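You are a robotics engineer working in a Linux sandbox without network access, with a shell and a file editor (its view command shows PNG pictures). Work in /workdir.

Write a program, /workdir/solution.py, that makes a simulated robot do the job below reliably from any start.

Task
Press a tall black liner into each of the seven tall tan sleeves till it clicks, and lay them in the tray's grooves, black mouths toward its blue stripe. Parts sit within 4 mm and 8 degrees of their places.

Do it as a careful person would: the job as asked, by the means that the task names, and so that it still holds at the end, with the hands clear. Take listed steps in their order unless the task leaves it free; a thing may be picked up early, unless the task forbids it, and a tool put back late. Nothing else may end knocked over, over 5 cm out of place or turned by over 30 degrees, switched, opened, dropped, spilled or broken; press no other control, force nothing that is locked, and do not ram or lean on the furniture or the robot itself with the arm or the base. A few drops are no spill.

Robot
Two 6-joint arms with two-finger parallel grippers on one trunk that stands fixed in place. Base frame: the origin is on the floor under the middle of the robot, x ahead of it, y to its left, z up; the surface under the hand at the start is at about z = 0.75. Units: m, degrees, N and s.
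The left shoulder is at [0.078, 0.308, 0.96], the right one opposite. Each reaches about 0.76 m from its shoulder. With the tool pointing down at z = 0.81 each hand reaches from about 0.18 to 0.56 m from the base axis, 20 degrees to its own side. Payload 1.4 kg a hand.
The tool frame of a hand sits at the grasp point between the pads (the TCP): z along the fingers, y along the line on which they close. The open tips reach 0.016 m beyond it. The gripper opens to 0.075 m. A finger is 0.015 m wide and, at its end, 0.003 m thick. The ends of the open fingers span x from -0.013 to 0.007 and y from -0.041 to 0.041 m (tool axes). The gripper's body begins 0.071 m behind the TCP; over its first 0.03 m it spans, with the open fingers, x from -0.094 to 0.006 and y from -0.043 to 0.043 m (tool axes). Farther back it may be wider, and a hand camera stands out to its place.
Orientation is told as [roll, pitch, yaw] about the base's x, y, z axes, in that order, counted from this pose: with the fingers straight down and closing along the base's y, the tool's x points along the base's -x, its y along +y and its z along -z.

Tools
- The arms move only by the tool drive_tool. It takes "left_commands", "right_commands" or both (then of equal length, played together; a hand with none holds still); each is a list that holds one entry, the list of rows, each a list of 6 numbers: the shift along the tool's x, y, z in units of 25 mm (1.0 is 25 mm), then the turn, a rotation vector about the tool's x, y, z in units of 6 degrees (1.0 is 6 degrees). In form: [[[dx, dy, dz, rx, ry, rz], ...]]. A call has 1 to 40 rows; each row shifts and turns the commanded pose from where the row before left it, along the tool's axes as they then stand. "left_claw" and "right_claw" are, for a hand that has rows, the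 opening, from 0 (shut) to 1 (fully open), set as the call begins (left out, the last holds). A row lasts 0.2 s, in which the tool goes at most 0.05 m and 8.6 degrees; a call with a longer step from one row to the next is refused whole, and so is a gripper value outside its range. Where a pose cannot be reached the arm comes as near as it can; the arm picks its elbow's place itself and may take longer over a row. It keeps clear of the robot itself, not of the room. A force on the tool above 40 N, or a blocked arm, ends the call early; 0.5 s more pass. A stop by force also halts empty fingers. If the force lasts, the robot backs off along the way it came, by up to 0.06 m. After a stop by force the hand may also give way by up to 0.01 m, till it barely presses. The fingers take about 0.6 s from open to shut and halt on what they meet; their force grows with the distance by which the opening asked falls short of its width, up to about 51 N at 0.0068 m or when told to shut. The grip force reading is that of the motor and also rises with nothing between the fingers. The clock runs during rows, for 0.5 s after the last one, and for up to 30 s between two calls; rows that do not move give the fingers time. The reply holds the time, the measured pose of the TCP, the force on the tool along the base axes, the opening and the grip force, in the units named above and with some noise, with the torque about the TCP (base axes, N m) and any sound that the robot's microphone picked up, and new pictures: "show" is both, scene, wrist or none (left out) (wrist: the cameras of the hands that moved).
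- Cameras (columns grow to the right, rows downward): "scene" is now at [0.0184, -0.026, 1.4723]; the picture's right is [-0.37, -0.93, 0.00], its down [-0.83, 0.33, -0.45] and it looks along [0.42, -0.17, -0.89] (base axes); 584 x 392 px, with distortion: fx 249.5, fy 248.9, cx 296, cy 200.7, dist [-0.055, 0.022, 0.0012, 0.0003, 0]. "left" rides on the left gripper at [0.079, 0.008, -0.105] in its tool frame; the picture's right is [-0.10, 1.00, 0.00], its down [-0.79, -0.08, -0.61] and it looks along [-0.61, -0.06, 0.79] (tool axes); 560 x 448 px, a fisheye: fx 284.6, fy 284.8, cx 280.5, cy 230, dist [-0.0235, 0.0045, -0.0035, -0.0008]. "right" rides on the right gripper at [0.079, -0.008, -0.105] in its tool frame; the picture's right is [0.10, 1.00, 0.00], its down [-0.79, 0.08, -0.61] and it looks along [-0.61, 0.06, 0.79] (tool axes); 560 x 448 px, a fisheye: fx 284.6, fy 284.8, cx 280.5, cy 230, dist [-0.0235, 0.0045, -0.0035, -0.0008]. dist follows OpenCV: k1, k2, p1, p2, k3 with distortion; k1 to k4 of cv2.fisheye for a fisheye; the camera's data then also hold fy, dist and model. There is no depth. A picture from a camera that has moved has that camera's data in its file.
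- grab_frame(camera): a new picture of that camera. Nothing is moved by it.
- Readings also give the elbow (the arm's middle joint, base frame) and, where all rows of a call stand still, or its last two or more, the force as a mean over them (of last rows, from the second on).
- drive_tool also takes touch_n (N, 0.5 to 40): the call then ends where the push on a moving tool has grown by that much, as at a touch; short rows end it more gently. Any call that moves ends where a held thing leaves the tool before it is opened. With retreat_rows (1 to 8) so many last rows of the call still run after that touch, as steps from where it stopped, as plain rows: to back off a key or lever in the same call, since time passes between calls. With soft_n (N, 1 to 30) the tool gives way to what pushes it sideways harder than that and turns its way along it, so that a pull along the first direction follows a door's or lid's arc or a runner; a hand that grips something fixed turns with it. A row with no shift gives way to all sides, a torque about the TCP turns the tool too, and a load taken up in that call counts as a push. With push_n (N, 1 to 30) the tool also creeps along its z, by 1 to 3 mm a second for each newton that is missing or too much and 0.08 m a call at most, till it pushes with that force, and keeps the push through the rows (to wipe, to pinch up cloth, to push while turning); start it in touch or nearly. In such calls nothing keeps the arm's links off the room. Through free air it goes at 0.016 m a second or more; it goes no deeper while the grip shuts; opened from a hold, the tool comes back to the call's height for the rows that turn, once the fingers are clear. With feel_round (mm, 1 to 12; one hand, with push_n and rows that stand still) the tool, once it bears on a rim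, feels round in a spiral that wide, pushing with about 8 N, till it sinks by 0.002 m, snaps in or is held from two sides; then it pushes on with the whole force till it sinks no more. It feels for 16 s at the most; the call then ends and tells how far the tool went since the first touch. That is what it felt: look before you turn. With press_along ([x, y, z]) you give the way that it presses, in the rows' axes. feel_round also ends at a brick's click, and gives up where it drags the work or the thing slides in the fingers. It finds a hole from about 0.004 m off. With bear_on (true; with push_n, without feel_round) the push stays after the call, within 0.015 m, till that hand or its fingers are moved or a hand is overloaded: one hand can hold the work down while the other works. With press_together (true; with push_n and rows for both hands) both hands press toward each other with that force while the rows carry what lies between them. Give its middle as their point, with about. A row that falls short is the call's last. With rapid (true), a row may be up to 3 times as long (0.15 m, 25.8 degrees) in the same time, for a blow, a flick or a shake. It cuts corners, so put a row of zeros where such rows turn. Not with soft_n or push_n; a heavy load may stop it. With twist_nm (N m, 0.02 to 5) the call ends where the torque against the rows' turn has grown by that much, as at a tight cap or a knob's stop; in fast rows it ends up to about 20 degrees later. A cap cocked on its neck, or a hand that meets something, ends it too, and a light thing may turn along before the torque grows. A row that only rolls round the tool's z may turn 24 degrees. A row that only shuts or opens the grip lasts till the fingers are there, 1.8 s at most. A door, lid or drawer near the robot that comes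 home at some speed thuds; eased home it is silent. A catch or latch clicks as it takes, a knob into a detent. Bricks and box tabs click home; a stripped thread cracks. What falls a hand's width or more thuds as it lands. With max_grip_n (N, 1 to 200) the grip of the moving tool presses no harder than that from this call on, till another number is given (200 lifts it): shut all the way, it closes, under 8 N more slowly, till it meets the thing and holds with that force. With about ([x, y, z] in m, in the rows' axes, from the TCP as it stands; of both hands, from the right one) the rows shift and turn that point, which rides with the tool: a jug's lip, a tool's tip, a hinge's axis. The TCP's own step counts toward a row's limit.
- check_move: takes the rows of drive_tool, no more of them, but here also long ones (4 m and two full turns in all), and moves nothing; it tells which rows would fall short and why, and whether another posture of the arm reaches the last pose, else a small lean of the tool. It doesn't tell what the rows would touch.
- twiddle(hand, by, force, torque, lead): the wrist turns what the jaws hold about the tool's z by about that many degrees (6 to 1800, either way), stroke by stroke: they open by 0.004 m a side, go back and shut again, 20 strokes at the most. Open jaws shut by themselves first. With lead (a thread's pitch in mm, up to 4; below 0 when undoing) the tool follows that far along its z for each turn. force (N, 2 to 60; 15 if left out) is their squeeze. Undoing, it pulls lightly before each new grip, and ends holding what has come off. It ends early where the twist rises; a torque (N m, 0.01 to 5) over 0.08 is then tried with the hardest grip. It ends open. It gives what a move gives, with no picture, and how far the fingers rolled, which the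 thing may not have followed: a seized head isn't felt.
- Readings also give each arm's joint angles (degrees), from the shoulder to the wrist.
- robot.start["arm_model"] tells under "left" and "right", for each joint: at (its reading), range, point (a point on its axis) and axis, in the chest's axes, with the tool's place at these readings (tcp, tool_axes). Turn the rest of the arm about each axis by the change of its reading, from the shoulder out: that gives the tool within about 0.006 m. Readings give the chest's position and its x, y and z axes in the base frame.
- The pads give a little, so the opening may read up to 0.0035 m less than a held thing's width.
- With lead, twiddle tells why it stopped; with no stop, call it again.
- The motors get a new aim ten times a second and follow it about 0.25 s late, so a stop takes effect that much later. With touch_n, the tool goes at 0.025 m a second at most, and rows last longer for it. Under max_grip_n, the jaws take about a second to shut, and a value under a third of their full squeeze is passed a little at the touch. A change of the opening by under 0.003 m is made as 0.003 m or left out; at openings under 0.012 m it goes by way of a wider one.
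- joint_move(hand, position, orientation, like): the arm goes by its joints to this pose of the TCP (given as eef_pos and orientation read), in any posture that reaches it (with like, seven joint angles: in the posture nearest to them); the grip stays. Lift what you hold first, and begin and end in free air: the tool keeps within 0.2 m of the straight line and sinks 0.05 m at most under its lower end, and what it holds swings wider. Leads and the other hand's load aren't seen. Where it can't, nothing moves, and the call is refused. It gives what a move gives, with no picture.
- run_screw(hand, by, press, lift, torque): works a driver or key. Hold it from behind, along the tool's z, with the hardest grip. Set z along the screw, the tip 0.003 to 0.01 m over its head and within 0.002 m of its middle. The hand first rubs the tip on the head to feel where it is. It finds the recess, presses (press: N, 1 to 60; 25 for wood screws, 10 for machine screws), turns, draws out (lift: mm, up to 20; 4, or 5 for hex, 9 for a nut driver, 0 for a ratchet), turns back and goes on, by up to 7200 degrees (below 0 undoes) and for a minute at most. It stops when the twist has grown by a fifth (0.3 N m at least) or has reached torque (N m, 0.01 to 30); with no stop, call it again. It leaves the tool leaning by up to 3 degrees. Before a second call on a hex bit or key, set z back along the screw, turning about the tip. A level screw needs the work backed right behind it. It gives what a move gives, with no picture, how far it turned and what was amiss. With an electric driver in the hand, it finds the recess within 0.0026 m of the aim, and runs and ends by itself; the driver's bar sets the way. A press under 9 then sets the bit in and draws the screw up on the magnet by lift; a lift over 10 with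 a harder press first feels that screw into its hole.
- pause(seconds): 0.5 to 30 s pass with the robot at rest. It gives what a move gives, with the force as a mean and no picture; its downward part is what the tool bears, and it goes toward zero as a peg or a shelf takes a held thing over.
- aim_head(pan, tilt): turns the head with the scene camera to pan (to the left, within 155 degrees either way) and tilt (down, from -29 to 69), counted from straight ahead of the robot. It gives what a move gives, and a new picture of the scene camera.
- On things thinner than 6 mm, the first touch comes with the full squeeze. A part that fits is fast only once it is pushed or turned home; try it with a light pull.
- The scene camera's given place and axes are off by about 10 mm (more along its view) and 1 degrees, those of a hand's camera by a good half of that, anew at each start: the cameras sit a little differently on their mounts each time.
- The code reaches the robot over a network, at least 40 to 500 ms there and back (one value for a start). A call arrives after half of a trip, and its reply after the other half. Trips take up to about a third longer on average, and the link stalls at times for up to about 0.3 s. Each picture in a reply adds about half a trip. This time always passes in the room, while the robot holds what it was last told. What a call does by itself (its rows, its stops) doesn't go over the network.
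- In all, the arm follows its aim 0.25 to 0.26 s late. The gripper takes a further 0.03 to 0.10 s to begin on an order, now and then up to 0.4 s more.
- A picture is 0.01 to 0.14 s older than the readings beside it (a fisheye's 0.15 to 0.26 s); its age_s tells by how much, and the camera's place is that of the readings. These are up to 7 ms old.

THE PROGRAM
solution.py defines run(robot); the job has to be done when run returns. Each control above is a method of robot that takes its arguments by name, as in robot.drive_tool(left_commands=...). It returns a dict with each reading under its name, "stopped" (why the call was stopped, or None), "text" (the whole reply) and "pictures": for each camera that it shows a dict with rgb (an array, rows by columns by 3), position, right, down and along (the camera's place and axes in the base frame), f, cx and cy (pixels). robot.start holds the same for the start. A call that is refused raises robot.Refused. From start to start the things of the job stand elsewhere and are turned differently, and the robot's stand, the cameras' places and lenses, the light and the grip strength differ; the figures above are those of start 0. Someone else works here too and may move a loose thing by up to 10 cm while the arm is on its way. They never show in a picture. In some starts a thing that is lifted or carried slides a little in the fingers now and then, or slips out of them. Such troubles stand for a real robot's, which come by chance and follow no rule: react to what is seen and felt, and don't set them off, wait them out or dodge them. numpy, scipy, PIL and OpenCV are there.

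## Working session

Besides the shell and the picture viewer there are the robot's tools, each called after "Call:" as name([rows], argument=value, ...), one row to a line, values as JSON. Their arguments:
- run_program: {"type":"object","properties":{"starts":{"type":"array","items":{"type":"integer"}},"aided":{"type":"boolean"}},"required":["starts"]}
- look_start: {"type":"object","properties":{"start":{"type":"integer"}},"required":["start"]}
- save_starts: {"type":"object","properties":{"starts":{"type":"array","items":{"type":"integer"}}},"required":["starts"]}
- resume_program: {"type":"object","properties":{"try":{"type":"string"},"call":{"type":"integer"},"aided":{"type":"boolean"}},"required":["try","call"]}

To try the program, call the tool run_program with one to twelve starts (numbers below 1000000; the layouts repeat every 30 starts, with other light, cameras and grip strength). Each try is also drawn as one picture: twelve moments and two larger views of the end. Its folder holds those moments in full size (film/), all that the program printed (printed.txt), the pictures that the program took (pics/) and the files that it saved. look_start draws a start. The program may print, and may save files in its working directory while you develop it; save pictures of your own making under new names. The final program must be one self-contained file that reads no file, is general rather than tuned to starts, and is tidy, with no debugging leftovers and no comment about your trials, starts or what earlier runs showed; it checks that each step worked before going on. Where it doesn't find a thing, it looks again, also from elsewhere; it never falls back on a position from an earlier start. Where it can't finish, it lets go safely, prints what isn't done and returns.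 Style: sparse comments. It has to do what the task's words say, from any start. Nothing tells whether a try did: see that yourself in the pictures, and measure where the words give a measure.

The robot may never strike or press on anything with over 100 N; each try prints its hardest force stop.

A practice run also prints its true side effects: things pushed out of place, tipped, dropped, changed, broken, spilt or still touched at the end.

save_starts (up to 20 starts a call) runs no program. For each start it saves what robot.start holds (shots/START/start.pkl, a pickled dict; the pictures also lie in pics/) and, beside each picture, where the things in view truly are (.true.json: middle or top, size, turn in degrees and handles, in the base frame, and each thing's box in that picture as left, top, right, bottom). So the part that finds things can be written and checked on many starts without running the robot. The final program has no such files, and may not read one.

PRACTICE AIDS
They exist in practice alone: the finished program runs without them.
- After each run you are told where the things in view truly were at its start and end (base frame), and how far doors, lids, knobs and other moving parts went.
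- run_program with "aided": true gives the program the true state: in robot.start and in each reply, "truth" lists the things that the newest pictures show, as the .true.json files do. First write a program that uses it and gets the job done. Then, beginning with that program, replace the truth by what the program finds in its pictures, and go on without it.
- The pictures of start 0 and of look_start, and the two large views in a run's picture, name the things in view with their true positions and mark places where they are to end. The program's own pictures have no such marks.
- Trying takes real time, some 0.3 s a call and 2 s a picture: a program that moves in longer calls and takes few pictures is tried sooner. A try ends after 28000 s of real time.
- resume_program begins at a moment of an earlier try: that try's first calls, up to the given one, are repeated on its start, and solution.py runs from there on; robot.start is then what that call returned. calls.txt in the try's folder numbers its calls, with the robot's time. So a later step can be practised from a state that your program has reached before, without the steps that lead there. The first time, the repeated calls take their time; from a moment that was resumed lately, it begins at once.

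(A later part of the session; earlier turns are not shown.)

```bash
cd /workdir; cat src/m6_hand.py src/m7_job.py
```

```text
# ---------------------------------------------------------------- grips and places

SPREADS = 0.012, 0.007
ROLLS = np.array([0, -7, 7, -15, 15, -24, 24, -33, 33]) * DEG
TURNS = np.arange(0, 360, 10) * DEG
TILT = 16 * DEG
REGRASP = 2.5


def side_grip(slant, flip, along, depth):
    """The tool's pose in a part's frame. slant is 0 from the mouth and 90 from the side; with flip 1 the camera
    is on the mouth's side; the fingertips lie at along and reach depth beyond the axis."""
    z = -np.array([np.sin(slant * DEG), 0, np.cos(slant * DEG)])
    R = np.stack([np.cross(flip * EY, z), flip * EY, z], 1)
    tips = FINGER_END[::2] @ R.T
    return pose(R, [-depth - tips[:, 0].min(), 0, along - tips[:, 2].mean()])


def on_pad(grip, points):
    x, _, z = carried(inverse(grip), points).T
    return (x < 0.007) & (z < 0.016) & (x - z > -0.02)


class Grips:
    """Tool poses in a part's frame, what each costs, and the width between the fingers."""

    def __init__(self, poses, costs, width):
        self.poses, self.costs, self.width = np.array(poses), np.array(costs), width


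def grips_for(shape, tight):
    depth = 0.003 if tight else 0.0045 if shape is CASE else 0.0065
    spine, flange = grid([0], [0], np.arange(-0.026, 0.0261, 0.001)), grid([-0.007, 0, 0.007], [0], [0.023, 0.027])
    poses, costs = [], []
    for slant, flip, along in grid([0, 15, 30, 45, 52, 60, 70, 80, 90, 100, 110, 120, 130, 150], [-1, 1], [-0.01, 0.007, 0.016]):
        grip = side_grip(slant, flip, along, depth)
        contact = on_pad(grip, spine).sum()
        if contact > 4 and not (shape is LINER and on_pad(grip, flange).any() and 30 < slant):
            poses.append(grip)
            costs.append(np.exp(-contact / 8) + 15 * abs(along))
    ends = [pose(np.stack([np.cross(flip * UP, -EX), flip * UP, -EX], 1), [0.016 - depth, 0.0015 * flip, 0]) for flip in (-1, 1)]
    return Grips(poses, costs, 2 * shape.waist), Grips(ends, [1.2, 1.2], 2 * shape.half)


def grip_of(held):
    y = np.cross(held.axis, -UP) if abs(held.axis[1]) > 0.7 else EY - held.axis[1] * held.axis
    y = unit(y) * (1 if np.cross(y, held.axis)[2] < 0 else -1)
    return inverse(pose(np.stack([np.cross(y, held.axis), y, held.axis], 1), held.centre))


def nearest_stance(part, grip, T):
    """The tool pose for this grip whose turn about the part's axis is most like T's."""
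    frame = frame_of(part.axis, part.centre)
    M = (inverse(frame) @ T @ inverse(grip))[:2, :2]
    return frame @ pose(about(UP, np.arctan2(M[1, 0] - M[0, 1], M[0, 0] + M[1, 1]))) @ grip


def tipped(T, pivot, angle):
    """Tool poses turned about their own y, through a point."""
    R = rot(angle * T[..., :3, 1])
    return pose(R, pivot - turned(R, pivot)) @ T


class Place:
    """Where a part can go. With a fixture it is given in that one's frame; depth is that of a hole."""

    def __init__(self, part, fixture=None, depth=0):
        self.local, self.fixture, self.depth = part, fixture, depth

    def part(self):
        return self.local.moved(self.fixture.frame() if self.fixture else np.eye(4))


class Planner(Team):
    def rate(self, arm, parts, grips, spread=SPREADS[0], depth=0, rolls=ROLLS):
        """For each of these parts, which all stand or all lie, and each grip: the best stance and its cost."""
        turns = TURNS if parts[0].stands() else rolls
        frames = np.array([frame_of(part.axis, part.centre) for part in parts])
        T = frames[:, None, None] @ pose(about(UP, turns)) @ grips.poses[:, None]
        opening, skip = min(grips.width + spread, JAW), parts[:1]
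        cost = arm.appraise(T, opening, skip) + (not parts[0].stands()) * np.abs(turns)
        steepness = unit(turned(T, arm.mount()[:3, 3]))[..., 2]
        cost += (2 if depth else 0.5) * (1 - steepness)
        if depth:
            ok = np.isfinite(cost) & (np.abs(T[..., 2, 1]) < 0.3)
            entries = self.entries(arm, T[ok], parts[0], depth, opening)
            cost[ok] += entries.min(0, initial=np.inf) / 2 + 2 * np.exp(-arm.joints_for(T[ok])[1] / 0.03)
            cost[~ok] = np.inf
        best = cost.argmin(-1)[..., None]
        return np.take_along_axis(cost, best, -1)[..., 0], np.take_along_axis(T, best[..., None, None], 2)[:, :, 0]

    def entries(self, arm, T, part, depth, opening):
        """The costs of coming into a hole tilted the one way and the other."""
        tip = part.at(-part.shape.half)
        return np.array([arm.appraise(shifted(tipped(T, tip, angle), (depth - 0.006) * UP), opening, rise=0.035)
                         for angle in (-TILT, TILT)])

    def rate_places(self, arm, places, grips):
        if not places:
            return np.zeros((0, len(grips.poses))), np.zeros((0, len(grips.poses), 4, 4))
        return self.rate(arm, [place.part() for place in places], grips, 0.009, places[0].depth, ROLLS[:3])

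    def layovers(self, shape, standing):
        """Free places on the mat, those for lying and those for standing, with what each costs."""
        room, lying, upright = self.room, [], []
        points = grid(np.arange(0.24, 0.6, 0.012), np.arange(-0.5, 0.4, 0.012), [TABLE + 0.012])
        space = room.space(points)
        score = np.where(space > 0.026, np.minimum(space, 0.06) - 0.08 * norm(points[:, :2] - room.nest.where[:2]), -np.inf)
        for _ in range(14):
            if np.isinf(score.max()):
                break
            spot = points[np.argmax(score)]
            score[norm(points - spot) < 0.055] = -np.inf
            lying += [shape.resting(spot, axis, TABLE) for axis in heading(TURNS[::2])]
            upright += [shape.resting(spot, UP, TABLE)] * standing
        for parts in (lying, upright):
            space = np.array([room.space(part.at(np.array([-0.02, 0, 0.02]))).min() for part in parts])
            if np.any(space > 0.024):
                yield [part for part, s in zip(parts, space) if s > 0.024], np.exp((0.024 - space[space > 0.024]) / 0.012)

    def detours(self, shape, places):
        """Layovers from which the places can be reached, with the costs of the rest of the way from each."""
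        families = [(arm, grips, grips.costs + self.rate_places(arm, places, grips)[0].min(0, initial=np.inf))
                    for arm in self.arms for grips in grips_for(shape, False)]
        for parts, cost in self.layovers(shape, shape is SLEEVE):
            onward = np.full(len(parts), 30.0)
            for arm, grips, final in families:
                useful = np.argsort(final)[:min(10, np.isfinite(final).sum())]
                if len(useful):
                    some = Grips(grips.poses[useful], final[useful], grips.width)
                    onward = np.minimum(onward, np.min(self.rate(arm, parts, some, rolls=ROLLS[:1])[0] + some.costs, 1))
            best = np.argsort(onward + cost)[:6 if parts[0].stands() else 50]
            yield [parts[k] for k in best], (onward + cost)[best] + REGRASP

    def ways(self, arm, grips, places, detours):
        """For each grip, the cheapest place or layover that it reaches: cost, place and stance."""
        options = [(places, *self.rate_places(arm, places, grips))]
        for parts, onward in detours:
            cost, T = self.rate(arm, parts, grips, 0.009, rolls=ROLLS[:1])
            options.append(([Place(part) for part in parts], cost + onward[:, None], T))
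        where = [place for option in options for place in option[0]]
        cost, T = (np.concatenate([option[k] for option in options]) for k in (1, 2))
        return [(cost[k, g], where[k], T[k, g]) for g, k in enumerate(cost.argmin(0))]

    def choose(self, parts, places):
        """The part, arm and grip with which one of the places is best reached."""
        detours, plans = list(self.detours(parts[0].shape, places)), []
        for tight, spread in enumerate(SPREADS):
            for arm in self.arms:
                for grips in grips_for(parts[0].shape, tight):
                    rated = [self.rate(arm, [part], grips, spread) for part in parts]
                    cost = np.array([cost[0] + grips.costs + part.failures * self.rng.uniform(0.5, 3, len(grips.costs))
                                     for part, (cost, _) in zip(parts, rated)])
                    useful = np.flatnonzero(np.isfinite(cost.min(0)))
                    if len(useful):
                        ways = self.ways(arm, Grips(grips.poses[useful], 0, grips.width), places, detours)
                        for g, k, (onward, _, _) in zip(useful, cost.argmin(0)[useful], ways):
                            plans.append((cost[k, g] + onward + 3 * tight,
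                                          (arm, parts[k], grips.poses[g], rated[k][1][0, g], grips.width, spread)))
            if plans and min(cost for cost, _ in plans) < 15:
                break
        cost, plan = min(plans, key=lambda plan: plan[0], default=(np.inf, None))
        if np.isinf(cost):
            raise Trouble(f'no {parts[0].shape.name} can be reached')
        return cost, plan


# ---------------------------------------------------------------- handling the parts

SQUEEZE = 25
IN_HAND = np.array([0.003, 0.0003, 0.003, 0.02, 0.1, 0.02])
SLIPS = grid([-0.008, 0, 0.008], [0], [-0.008, 0, 0.008], [0], [-0.25, 0, 0.25], [0])
ROLLED = grid([-0.008, 0, 0.008], [-0.008, 0, 0.008], [0], [0], [0], [0])
ENTRY = [(-0.004, 0.005, 1), (-0.004, -0.004, 1), (0.005, -0.007, 1), (0.002, -0.011, 0)]
STIFFNESS = np.array([80, 80, 80, 40, 10, 10])


class Hands(Planner):
    def glance(self, arm):
        """A look that also measures the held part and objects if a fixture has been moved."""
        view = self.look(arm)
        if view.changed:
            raise Trouble('something on the table has been moved')
        if arm.held:
            part = arm.held.moved(view.tool)
            ok = part.refit([view], self.room.hider(), IN_HAND, SLIPS, view.tool[:3, :3])
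            arm.held = part.moved(inverse(view.tool))
            note('held', ok, part.agreement([view], self.room.hider()), arm.held.centre * 1e3, arm.held.axis)
        return view

    def confirm(self, part, view):
        """Measures a part that rests where it is taken to be, and weighs anew which end is its mouth."""
        hidden = self.room.hider(part)
        before = part.centre
        if not part.refit([view], hidden, RESTING, ROLLED):
            note('not confirmed', part.agreement([view], hidden))
            return False
        part.sureness += part.mouthiness([view], hidden)
        note('confirmed', part.shape.name, part.agreement([view], hidden), (part.centre - before) * 1e3, part.mouthiness([view], hidden))
        if part.sureness < 0:
            part.axis, part.sureness = -part.axis, -part.sureness
        return True

    def hover(self, arm, T, claw=None):
        self.travel(arm, arm.joints_for(T)[0], claw=claw, pace=0.7 if arm.held else 1, look=True)
        return self.glance(arm)

    def descend(self, arm, T, below):
        for height in (0.012, 0.004):
            arm.line(shifted(T, height * UP), 0.3)
        for _ in range(2):
            if norm(arm.off(T)[:2]) > 0.0012:
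                arm.line(shifted(T, 0.003 * UP), 0.3)
        arm.line(shifted(T, -below * UP), 0.2)
        note('down', arm.off(T) * 1e3)

    def pick(self, arm, part, grip, T, width, spread):
        opening, above, axis = min(width + spread, JAW), shifted(T, HOVER * UP), part.axis
        wide = min(width + 0.028, JAW)
        roomy = arm.gaps(arm.joints_for(above)[0], wide, other=False).min() > 0.004
        part.failures += 1
        if not self.confirm(part, self.hover(arm, above, wide if roomy else opening)) and part.failures < 3:
            raise Trouble(f'the {part.shape.name} is not where it was')
        T = nearest_stance(part, grip, T)
        if part.axis @ axis < 0 or arm.gaps(arm.joints_for(T)[0], opening, (part,), other=False).min() < -0.002:
            return
        arm.line(shifted(T, 0.03 * UP), claw=opening)
        self.descend(arm, T, 0.0015 * (spread < SPREADS[0]))
        arm.call(rest_rows(2), claw=0, max_grip_n=SQUEEZE)
        note('closed', arm.opening())
        if not -0.004 < arm.opening() - width < 0.005:
            arm.call(rest_rows(2), claw=min(arm.opening() + 0.012, JAW))
            raise Trouble(f'the {part.shape.name} was missed')
        held = part.moved(inverse(arm.tool()))
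        level = np.array([1, 0, 1] if width < 0.04 else [0, 1, 0])
        arm.held = Part(part.shape, held.centre * [1, 0, 1], held.axis * level, True, part.sureness)
        arm.width = arm.opening()
        self.room.parts.remove(part)
        arm.line(shifted(T, HOVER * UP), rest=2, show='wrist')
        self.glance(arm)

    def release(self, arm, part):
        """Lets go, draws back upward and gives the picture from there."""
        arm.held = None
        arm.call(rest_rows(2), claw=arm.width + 0.011)
        self.room.parts.append(part)
        T = arm.tool()
        arm.line(shifted(T, 0.025 * UP), 0.35)
        arm.line(shifted(T, HOVER * UP), claw=arm.width + 0.025, rest=2, show='wrist')
        return self.glance(arm)

    def lay(self, arm, place, T):
        def stance():
            return nearest_stance(place.part(), grip_of(arm.held), T)

        self.hover(arm, shifted(T, 0.035 * UP))
        arm.line(shifted(stance(), 0.014 * UP), 0.4, rest=2, show='wrist')
        self.glance(arm)
        self.descend(arm, stance(), 0.002)
        goal = place.part()
        part = goal.shape.resting(goal.centre, goal.axis, self.room.floor(goal.centre))
        part.sureness = arm.held.sureness
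        if not self.confirm(part, self.release(arm, part)):
            raise Trouble(f'the {part.shape.name} did not stay where it was put')

    def enter(self, arm, place, T):
        """Brings the held part's end into a hole: tilted, against the far wall, and then upright."""
        shape = arm.held.shape
        sign = (-1, 1)[np.argmin(self.entries(arm, T[None], place.part(), place.depth, arm.width + 0.009))]
        lean = unit(np.cross(sign * T[:3, 1], UP))

        def stance(ahead, height, tilted):
            axis = np.cos(TILT * tilted) * UP + np.sin(TILT * tilted) * lean
            tip = place.part().at(place.depth - shape.half) + ahead * lean + height * UP
            return nearest_stance(Part(shape, tip + shape.half * axis, axis), grip_of(arm.held), T)

        def tip():
            return arm.held.moved(arm.tool()).at(-shape.half) - place.part().at(place.depth - shape.half)

        self.hover(arm, stance(-0.004, 0.028, 1))
        for _ in range(3):
            arm.line(stance(-0.004, 0.011, 1), 0.3, rest=2, show='wrist')
            self.glance(arm)
            poses = [stance(*step) for step in ENTRY] + [stance(0, -place.depth - 0.002, 0)]
            for _ in range(3):
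                arm.line(poses[0], 0.3)
                if norm(arm.off(poses[0])) < 0.0012:
                    break
            trace = [tip()]
            for A, B in zip(poses, poses[1:]):
                arm.line(arm.tool() @ inverse(A) @ B, 0.15)
                trace.append(tip())
            note('entry', *[np.array([lean, np.cross(UP, lean), UP]) @ t * 1e3 for t in trace])
            if tip()[2] < 0.0045 - place.depth:
                return True
            arm.line(shifted(arm.tool(), (0.014 - tip()[2]) * UP), 0.3)
        return False

    def press(self, case):
        """Bears on the collar with both fingertips, ever harder, till the liner snaps in."""
        leans = np.array([0, -10, 10, -20, 20]) * DEG
        touch = np.array([[0.0015 + 0.0055 * np.sign(a), 0, 0.016] for a in leans])
        hands = inverse(pose(about(EY, leans), touch))
        options = pose(p=case.at(CASE.half + 0.001)) @ pose(about(UP, TURNS) @ DOWNWARD)[:, None] @ hands
        costs = np.array([arm.appraise(options, 0.014, (case,)) + np.abs(leans) for arm in self.arms])
        costs += case.failures * self.rng.uniform(0, 1, costs.shape)
        case.failures += 1
        if np.isinf(costs.min()):
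            raise Trouble('the nest cannot be reached from above')
        a, turn, k = np.unravel_index(np.argmin(costs), costs.shape)
        arm, T, before = self.arms[a], options[turn, k], case.centre
        if not self.confirm(case, self.hover(arm, shifted(T, 0.02 * UP), 0.034)) and case.failures < 3:
            raise Trouble('the case is not in the nest')
        arm.call(rest_rows(2), claw=0.014)
        self.descend(arm, shifted(T, (case.centre - before) * [1, 1, 0]), 0.002)
        q = arm.joints()
        tips = carried(forward(q + 1e-6 * np.vstack([np.zeros(6), np.eye(6)])), touch[None, k])[:, 0]
        give, force = -(tips[1:] - tips[0])[:, 2] / 1e-6 / STIFFNESS, 0
        try:
            while force < 44 and 'snap' not in self.sounds:
                force += 4
                arm.run(forward(q + np.outer(np.linspace(force - 4, force, 4), give)))
            note('pressed', force, arm.reply[arm.side + '_ft_force'], self.sounds)
            arm.run(forward(q + np.outer(np.linspace(force, 0, 4 + force // 4), give)))
        finally:
            arm.line(shifted(arm.tool(), 0.025 * UP), 0.4)
        if 'snap' not in self.sounds:
            raise Trouble('the liner did not click')


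# ---------------------------------------------------------------- the job

GROOVES = 0.044 * np.arange(-3, 4)


class Job(Hands):
    def holder(self):
        return next((arm for arm in self.arms if arm.held), None)

    def nested(self):
        nest = self.room.nest.where[:2]
        return next((p for p in self.room.parts if p.stands() and norm(p.centre[:2] - nest) < 0.006), None)

    def seated(self, part):
        local = part.moved(inverse(self.room.tray.frame()))
        return (part.shape is CASE and np.abs(local.centre[0] - GROOVES).min() < 0.003
                and abs(local.centre[1]) < 0.0033 and -local.axis[1] > np.cos(4.5 * DEG))

    def places(self, shape):
        room, nested = self.room, self.nested()
        if shape is CASE:
            height = GROOVE_FLOOR + CASE.bed + 0.004 - room.tray.top
            places = [Place(Part(CASE, [x, -0.0005, height], -EY), room.tray) for x in GROOVES]
            return [p for p in places if all(part.distance(p.part().at(np.linspace(-0.02, 0.02, 5))).min() > 0.013
                                             for part in room.parts if part.shape is not CASE or self.seated(part))]
        if shape is SLEEVE and not nested:
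            return [Place(Part(SLEEVE, (NEST_FLOOR + SLEEVE.half - room.nest.top) * UP, UP), room.nest, 0.01)]
        if shape is LINER and nested and nested.shape is SLEEVE and nested.axis[2] > 0:
            x, y, _ = np.clip(carried(inverse(room.nest.frame()), nested.centre[None])[0] / 2, -0.0008, 0.0008)
            height = NEST_FLOOR + 2 * SLEEVE.half - 0.016 + LINER.half - room.nest.top
            return [Place(Part(LINER, [x, y, height], UP), room.nest, 0.016)]
        return []

    def survey(self):
        """Looks the whole bench over with both hands, and again from elsewhere while parts are missing."""
        room, seen, holder = self.room, np.zeros(len(BENCH)), self.holder()
        arms, views = [arm for arm in self.arms if arm is not holder], []
        for _ in range(3):
            for arm in arms:
                for _ in range(6 // len(arms)):
                    q = self.vantage(arm, BENCH, 0.35 ** seen + 0.01)
                    self.travel(arm, q, claw=JAW, look=True)
                    views.append(self.look(arm))
                    seen += self.in_sight(arm, q, BENCH)
            if room.take_stock(views, holder and holder.held.shape):
                break

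    def deliver(self, arm):
        shape = arm.held.shape
        places, grips = self.places(shape), Grips([grip_of(arm.held)], [0], arm.width)
        detours = list(self.detours(shape, places))
        cost, place, T = self.ways(arm, grips, places * (arm.held.failures == 0), detours)[0]
        note('deliver', cost, place.part().centre * 1e3, place.part().axis, arm.joints_for(T)[0] / DEG)
        if np.isinf(cost):
            raise Trouble(f'no place for the {shape.name}')
        if not place.depth:
            return self.lay(arm, place, T)
        if not self.enter(arm, place, T):
            arm.held.failures = 1
            raise Trouble(f'the {shape.name} did not go in')
        if shape is LINER:
            self.room.parts.remove(self.nested())
            self.sounds.clear()
            self.room.cases += 1
        part = (CASE if shape is LINER else SLEEVE).resting(self.room.nest.where, UP, NEST_FLOOR)
        part.sureness = 0.3
        if not self.confirm(part, self.release(arm, part)) or part.axis[2] < 0:
            self.room.parts.remove(part)
            raise Trouble(f'the {shape.name} does not sit in the nest as it should')

    def step(self):
        """Does what is due next; gives False when nothing is left to do."""
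        room, nested = self.room, self.nested()
        if self.holder():
            self.deliver(self.holder())
            return True
        if nested and nested.shape is CASE and 'snap' not in self.sounds:
            self.press(nested)
            return True
        parts = [p for p in room.parts if p.shape is CASE and not self.seated(p)]
        if not parts and nested:
            parts = [p for p in room.parts if p.shape is LINER] if self.places(LINER) else [nested]
        elif not parts:
            parts = [p for p in room.parts if p.shape is SLEEVE]
        if not parts:
            return False
        cost, plan = self.choose(parts, self.places(parts[0].shape))
        note('fetch', cost, plan[0].side, plan[1].shape.name, plan[1].centre * 1e3, plan[1].axis, 'grip', plan[2][:3, 2], plan[2][:3, 3] * 1e3, plan[4], plan[0].joints_for(plan[3])[0] / DEG)
        self.pick(*plan)
        return True

    def finished(self):
        return sum(self.seated(part) for part in self.room.parts)

    def back_off(self):
        for arm in self.arms:
            if arm.tool()[2, 3] < TABLE + 0.11:
                arm.line(shifted(arm.tool(), 0.04 * UP), 0.4)

    def work(self):
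        troubles, unsure = 0, not self.room.take_stock(self.calibrate(), None)
        self.go_on(unsure)

    def go_on(self, unsure):
        troubles = 0
        for _ in range(200):
            try:
                if unsure:
                    self.back_off()
                    self.survey()
                    if self.finished() == WANTED:
                        return
                unsure = not self.step()
                troubles += unsure
            except Trouble as trouble:
                print(f'{trouble}; looking again')
                troubles, unsure = troubles + 1, True
            if troubles > 12:
                return
```

```bash
cd /workdir; cat dev/harness.py dev/common.py dev/x10.py dev/lib.py dev/pic.py dev/sub.py; ls runs
```

```text
# ---- dev only
import pickle, time, traceback, os
np.set_printoptions(suppress=True, precision=2, linewidth=200)


_L = []
class Logged:
    def __init__(self, robot, first=0):
        _L[:] = [self]
        self.r, self.start, self.Refused, self.n = robot, robot.start, robot.Refused, first
        self.log = [('start', {}, self.strip(robot.start))]
        self.truth = robot.start.get('truth')

    def strip(self, rep):
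        return dict(rep, pictures={c: {k: v for k, v in p.items() if k != 'rgb'} for c, p in (rep.get('pictures') or {}).items()})

    def __getattr__(self, name):
        def call(**k):
            self.n += 1
            rep = getattr(self.r, name)(**k)
            self.log.append((name, k, self.strip(rep)))
            if rep.get('pictures') and 'truth' in rep: self.truth = rep['truth']
            return rep
        return call

    def save(self):
        pickle.dump(self.log, open('log.pkl', 'wb'))


def dump(team):
    P = lambda p: p and (p.shape.name, {k: v for k, v in vars(p).items() if k != 'shape'})
    C, room = team.calibration, team.room
    return dict(arms=[(a.errors, a.nominal_mount, a.slack, P(a.held), a.shoulder) for a in team.arms], C=(C.mean, C.covariance, C.latest),
                where=[f.where for f in [*room.fixtures, room.dish]], parts=[P(p) for p in room.parts], mat=room.mat, clutter=room.clutter,
                rng=team.rng.bit_generator.state, more=([(a.width, a.lag) for a in team.arms], room.cases, set(team.sounds)))


def restore(team, d):
    def P(x):
        if not x: return None
        p = Part(globals()[x[0].upper()], x[1]['centre'], x[1]['axis']); vars(p).update(x[1]); return p
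    for a, (e, m, s, h, sh) in zip(team.arms, d['arms']): a.errors, a.nominal_mount, a.slack, a.held, a.shoulder = e, m, s, P(h), sh
    C, room = team.calibration, team.room
    C.mean, C.covariance, C.latest = d['C']
    for f, w in zip([*room.fixtures, room.dish], d['where']): f.where = w
    room.parts, room.mat, room.clutter = [P(p) for p in d['parts']], d['mat'], d['clutter']
    team.rng.bit_generator.state = d['rng']
    if 'more' in d:
        for a, (w, l) in zip(team.arms, d['more'][0]): a.width, a.lag = w, l
        room.cases = d['more'][1]; team.sounds.update(d['more'][2])


def checkpoint(team, L):
    pickle.dump(dump(team), open(f'state{L.n}.pkl', 'wb'))


_out = open('out.txt', 'w', buffering=1)
_print = print
def print(*a): _print(*a, file=_out)
def report_error(): _out.write(traceback.format_exc()); _print(traceback.format_exc()[-400:])
def note(*a):
    print(f'[{_L[0].n if _L else 0}]', *[np.round(x, 2).tolist() if isinstance(x, (float, np.ndarray, tuple)) else x for x in a])
def fmt(x): return np.round(x, 2)


def resumed(robot, run, call, start=0):
    L = Logged(robot, call)
    L.start = pickle.load(open(f'/workdir/shots/{start}/start.pkl', 'rb'))
    team = Job(L); restore(team, pickle.load(open(f'/workdir/runs/{run}/state{call}.pkl', 'rb')))
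    for a in team.arms: a.reply = dict(robot.start, pictures={})
    return L, team


def choose(team, arm, part, target, grips, gap=0.012, skip2=()):
    opening = 2 * part.shape.waist + gap
    A, B = stances(part, grips), stances(target, grips)
    a, b = arm.appraise(A, opening, (part,)), arm.appraise(B, opening - 0.004, skip2 + (part,))
    total = a.min(1) + b.min(1)
    print('plan', fmt(a.min(1)), fmt(b.min(1)))
    g = np.argmin(total)
    return grips[g], A[g, a[g].argmin()], opening, total[g]


def to_target(team, arm, target, skip=(), hover=HOVER):
    B = stances(target, grip_of(arm.held))
    b = arm.appraise(B, arm.opening() + 0.008, skip)
    print('place cost', b.min())
    assert np.isfinite(b.min())
    T = B[b.argmin()]
    team.travel(arm, arm.joints_for(shifted(T, hover * UP))[0], pace=0.7, look=True)
    return T


def tell(L, team, what, at=(0.43, -0.09), r=0.03):
    for t in L.truth:
        if norm(np.array(t['centre'][:2]) - at) < r: print('   truth', what, t['name'], t['centre'], 'tilt', t['tilt'], 'yaw', t['yaw'], t['foot_top_z'])


def overlay(view, parts, fixtures, name, centre, half=70, k=4):
    img = cv2.resize(view.rgb.clip(0, 255).astype(np.uint8), None, fx=k, fy=k, interpolation=cv2.INTER_CUBIC)
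    img = (255 * (img / 255.) ** 0.75).astype(np.uint8)
    img[cv2.resize(view.unmasked, None, fx=k, fy=k) < 0.5, 2] //= 2
    def dots(p, c):
        for u in view.pixels(p): cv2.circle(img, tuple(np.round((u + 0.5) * k - 0.5).astype(int).tolist()), 2, c, -1)
    for p in parts:
        o = p.shape.outline(p.centre, p.axis, view.T[:3, 3]); dots(o[0], (0, 255, 0))
    for f in fixtures: dots(carried(f.frame(), f.points), (255, 0, 0))
    u, v = (view.pixels(centre[None])[0] * k).astype(int)
    img = cv2.copyMakeBorder(img, *[half * k] * 4, 0)[v:v + 2 * half * k, u:u + 2 * half * k]
    cv2.imwrite(name + '.png', img[::-1, ::-1, ::-1])


def stereo(team, arm, name=None):
    a = team.look(arm); b = team.look(arm.other); a.place()
    part = arm.held.moved(a.tool)
    r = part.fit([a, b], team.room.hider(), np.array([.005, .005, .005, .1, .1, .1]), reaches=(0.004, 0.002, 0.001))
    held = part.moved(inverse(a.tool))
    print('stereo', fmt(r), 'held', held.centre * 1e3, held.axis * 100, 'was', arm.held.centre * 1e3, arm.held.axis * 100, 'tip', (part.at(-part.shape.half) - team.room.nest.frame()[:3, 3]) * 1e3)
    arm.held = held
    if name:
        for v in (a, b): overlay(v, [part], team.room.fixtures, f'{name}_{v.arm.side}', part.at(-0.02))
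    return a, b


def spy(team, L):
    """prints what the truth says of each part that has moved"""
    step, last = team.step, []
    def report():
        for t in L.truth or []:
            if ('tall' in t['name'] or 'tray' in t['name'] or 'rack' in t['name']) and not any(u['name'] == t['name'] and norm(np.subtract(u['centre'], t['centre'])) < 0.0025 for u in last):
                if last: print('      truth', t['name'][-6:], t['centre'], 'tilt', t['tilt'], 'yaw', t['yaw'])
                new.append(t)
    def spied():
        global new
        new = []; report(); last.extend(new)
        checkpoint(team, L); print(f'--- step at call {L.n} clock {team.right.reply["clock"]} cpu {time.process_time():.0f}')
        return step()
    team.step = spied
    survey = team.survey
    def surveyed():
        survey()
        print('surveyed', team.room.cases, [(p.shape.name[0], *np.round(p.centre[:2] * 1e3).astype(int).tolist()) for p in team.room.parts])
    team.survey = surveyed


def run(robot):
    if robot.start['clock'] > 0:
        L, team = resumed(robot, *RESUME)
    else:
        L = Logged(robot); team = Job(L)
    spy(team, L)
    try:
        team.go_on(UNSURE) if robot.start['clock'] > 0 else team.work()
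        for arm in team.arms: team.park(arm)
        print('finished', team.finished(), 'calls', L.n, 'clock', team.right.reply['clock'], 'cpu', time.process_time())
    except Exception:
        report_error()
    L.save()
import sys,pickle,glob,time,json
src=''.join(open(f).read() for f in sorted(glob.glob('/workdir/src/m*.py')))
open('/tmp/joined.py','w').write(src)
exec(compile(src,'/tmp/joined.py','exec'))
np.set_printoptions(suppress=True,precision=2,linewidth=200)
from sheet import sheet
def truth(s):
    th=[]
    for c in ['scene','right','left']:
        for t in json.load(open(f'/workdir/shots/{s}/pics/000_{c}.true.json'))['things']:
            if not any(u['name']==t['name'] and u['centre']==t['centre'] for u in th): th.append(t)
    return th
_h=open('/workdir/dev/harness.py').read()
exec(_h[:_h.index("_out = open")]); exec(open('/workdir/dev/common.py').read())
fmt=lambda x: np.round(x,2)
VERBOSE=[0]
def note(*a):
    if VERBOSE[0]: print(*[np.round(x, 2).tolist() if isinstance(x, (float, np.ndarray, tuple)) else x for x in a])
class Dummy:
    def __init__(s,start): s.start=start; s.Refused=RuntimeError
def load_team(state,start=0,reply=None,cls=None):
    team=(cls or Job)(Dummy(pickle.load(open(f'/workdir/shots/{start}/start.pkl','rb')))); restore(team,pickle.load(open(f'/workdir/runs/{state}','rb')))
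    if reply:
        for a in team.arms: a.reply=reply
    return team
def log_of(run): return pickle.load(open(glob.glob(f'/workdir/runs/{run}*/log.pkl')[0],'rb'))
def full_log(run):
    """the log with the pictures put back"""
    d=glob.glob(f'/workdir/runs/{run}*')[0]; log=log_of(run)
    metas=[(f,json.load(open(f))) for f in sorted(glob.glob(d+'/pics/*.json')) if 'true' not in f]
    for n,k,r in log[1:]:
        for c,p in r['pictures'].items():
            for f,m in metas:
                if f.endswith(c+'.json') and np.allclose(m['position'],p['position'],atol=1e-6) and abs(m.get('age_s',0)-p.get('age_s',0))<1e-6:
                    p['rgb']=cv2.imread(f[:-4]+'png')[...,::-1].copy()
    return log
def show(view,parts=(),fixtures=(),k=2):
    img=cv2.resize(view.rgb.clip(0,255).astype(np.uint8),None,fx=k,fy=k,interpolation=cv2.INTER_CUBIC)
    img[cv2.resize(view.free,None,fx=k,fy=k)<.5,2]//=2
    def dots(p,c):
        for u in view.pixels(p): cv2.circle(img,tuple(np.round((u+.5)*k-.5).astype(int).tolist()),max(1,k//2),c,-1)
    for p in parts:
        o=p.shape.outline(p.centre,p.axis,view.T[:3,3]); dots(o[0],(0,255,0))
    for f in fixtures:
        if f.where is not None: dots(carried(f.frame(),f.points),(255,0,0))
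    return img[::-1,::-1]
def survey_of(run):
    """team, views and truth of a run of x1"""
    d=glob.glob(f'/workdir/runs/{run}')[0]; s=int(d.split('start')[-1])
    log=full_log(run); st=sorted(glob.glob(d+'/state*.pkl'),key=lambda f:int(f.split('state')[-1][:-4]))[0]
    start=dict(log[0][2]); team=Job(Dummy(start)); restore(team,pickle.load(open(st,'rb')))
    views=[]
    for side,i,slack in pickle.load(open(d+'/views.pkl','rb')):
        arm=getattr(team,side)
        for a in team.arms: a.reply=log[i][2]
        v=View(arm,log[i][2],arm.other.pieces()); v.slack=slack; v.place(); views.append(v)
    return team,views,all_truth(log)
def all_truth(log):
    th=[]
    for n,k,r in log:
        for t in r.get('truth') or []:
            if not any(u['name']==t['name'] and norm(np.subtract(u['centre'],t['centre']))<.004 for u in th): th.append(t)
    return th
def to_true(room,th):
    """rigid motion from the program's frame to the true one"""
    a,b=[],[]
    for f,n in((room.tray,'striped'),(room.rack,'liner rack')):
        t=[t for t in th if t['name'].startswith(n)][-1]
        for s in(-1,1):
            p=f.where[:2]+s*.1*heading(f.where[2])[:2]; d=heading(t['yaw']*DEG)[:2]; d=d*np.sign(d@heading(f.where[2])[:2])
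            a.append(p); b.append(np.array(t['centre'][:2])+s*.1*d)
    a,b=np.array(a),np.array(b); A,B=a-a.mean(0),b-b.mean(0)
    R=about(UP,np.arctan2(np.sum(A[:,0]*B[:,1]-A[:,1]*B[:,0]),np.sum(A*B)))
    return pose(R,np.r_[b.mean(0)-R[:2,:2]@a.mean(0),0])
def compare(room,th,verbose=True):
    T=to_true(room,th); out=[]
    for t in th:
        if 'tall' not in t['name']: continue
        ps=[p.moved(T) for p in room.parts if (p.shape is LINER)==('liner' in t['name'])]
        p=min(ps,key=lambda p:norm(p.centre-t['centre']))
        e=(p.centre-t['centre'])*1e3
        ang=(np.degrees(np.arctan2(p.axis[1],p.axis[0]))-t['yaw']+180)%360-180 if t['tilt']>45 else 0
        out.append((t['name'][-6:],np.abs(e).max(),ang,np.degrees(np.arccos(p.axis[2]))-t['tilt']))
    return out
# usage: pic.py run "call call ..." [x y w h scale cols]   pictures by call number
from lib import *
run=sys.argv[1]; log=full_log(run); d=glob.glob(f'/workdir/runs/{run}*')[0]
first=int(open(d+'/out.txt').read().split('step at call ')[1].split()[0]) if log[0][2]['clock']>0 else 0
x,y,w,h,sc,cols=(list(map(float,sys.argv[3:9])) or [160,110,240,240,2,3])
ims=[];lab=[]
for n in sys.argv[2].split():
    for c,p in log[int(n)-first][2]['pictures'].items():
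        ims.append((255*(p['rgb'][::-1,::-1][int(y):int(y+h),int(x):int(x+w)]/255.)**.8).astype(np.uint8)); lab.append(n+c[0])
sheet(ims,'a',int(cols),sc,lab)
def sub(f,a,b):
    f='/workdir/src/'+f if '/' not in f else f
    s=open(f).read(); assert s.count(a)==1,(f,a,s.count(a)); open(f,'w').write(s.replace(a,b))
def cut(f,a,b,new):
    f='/workdir/src/'+f if '/' not in f else f
    s=open(f).read(); i=s.index(a); j=s.index(b,i) if b else len(s); open(f,'w').write(s[:i]+new+s[j:])
002_start1
004_start0
005_start0
005_start30
006_start0
007_start0
008_start0
009_start0
010_start0
010_start1
011_start0
012_start0
013_start0
014_start0
015_start0
016_start0
017_start0
018_start0
019_start0
020_start0
021_start0
022_start0
023_start10
023_start11
023_start2
023_start3
023_start4
023_start5
023_start6
023_start7
023_start8
023_start9
024_start0
025_start0
```

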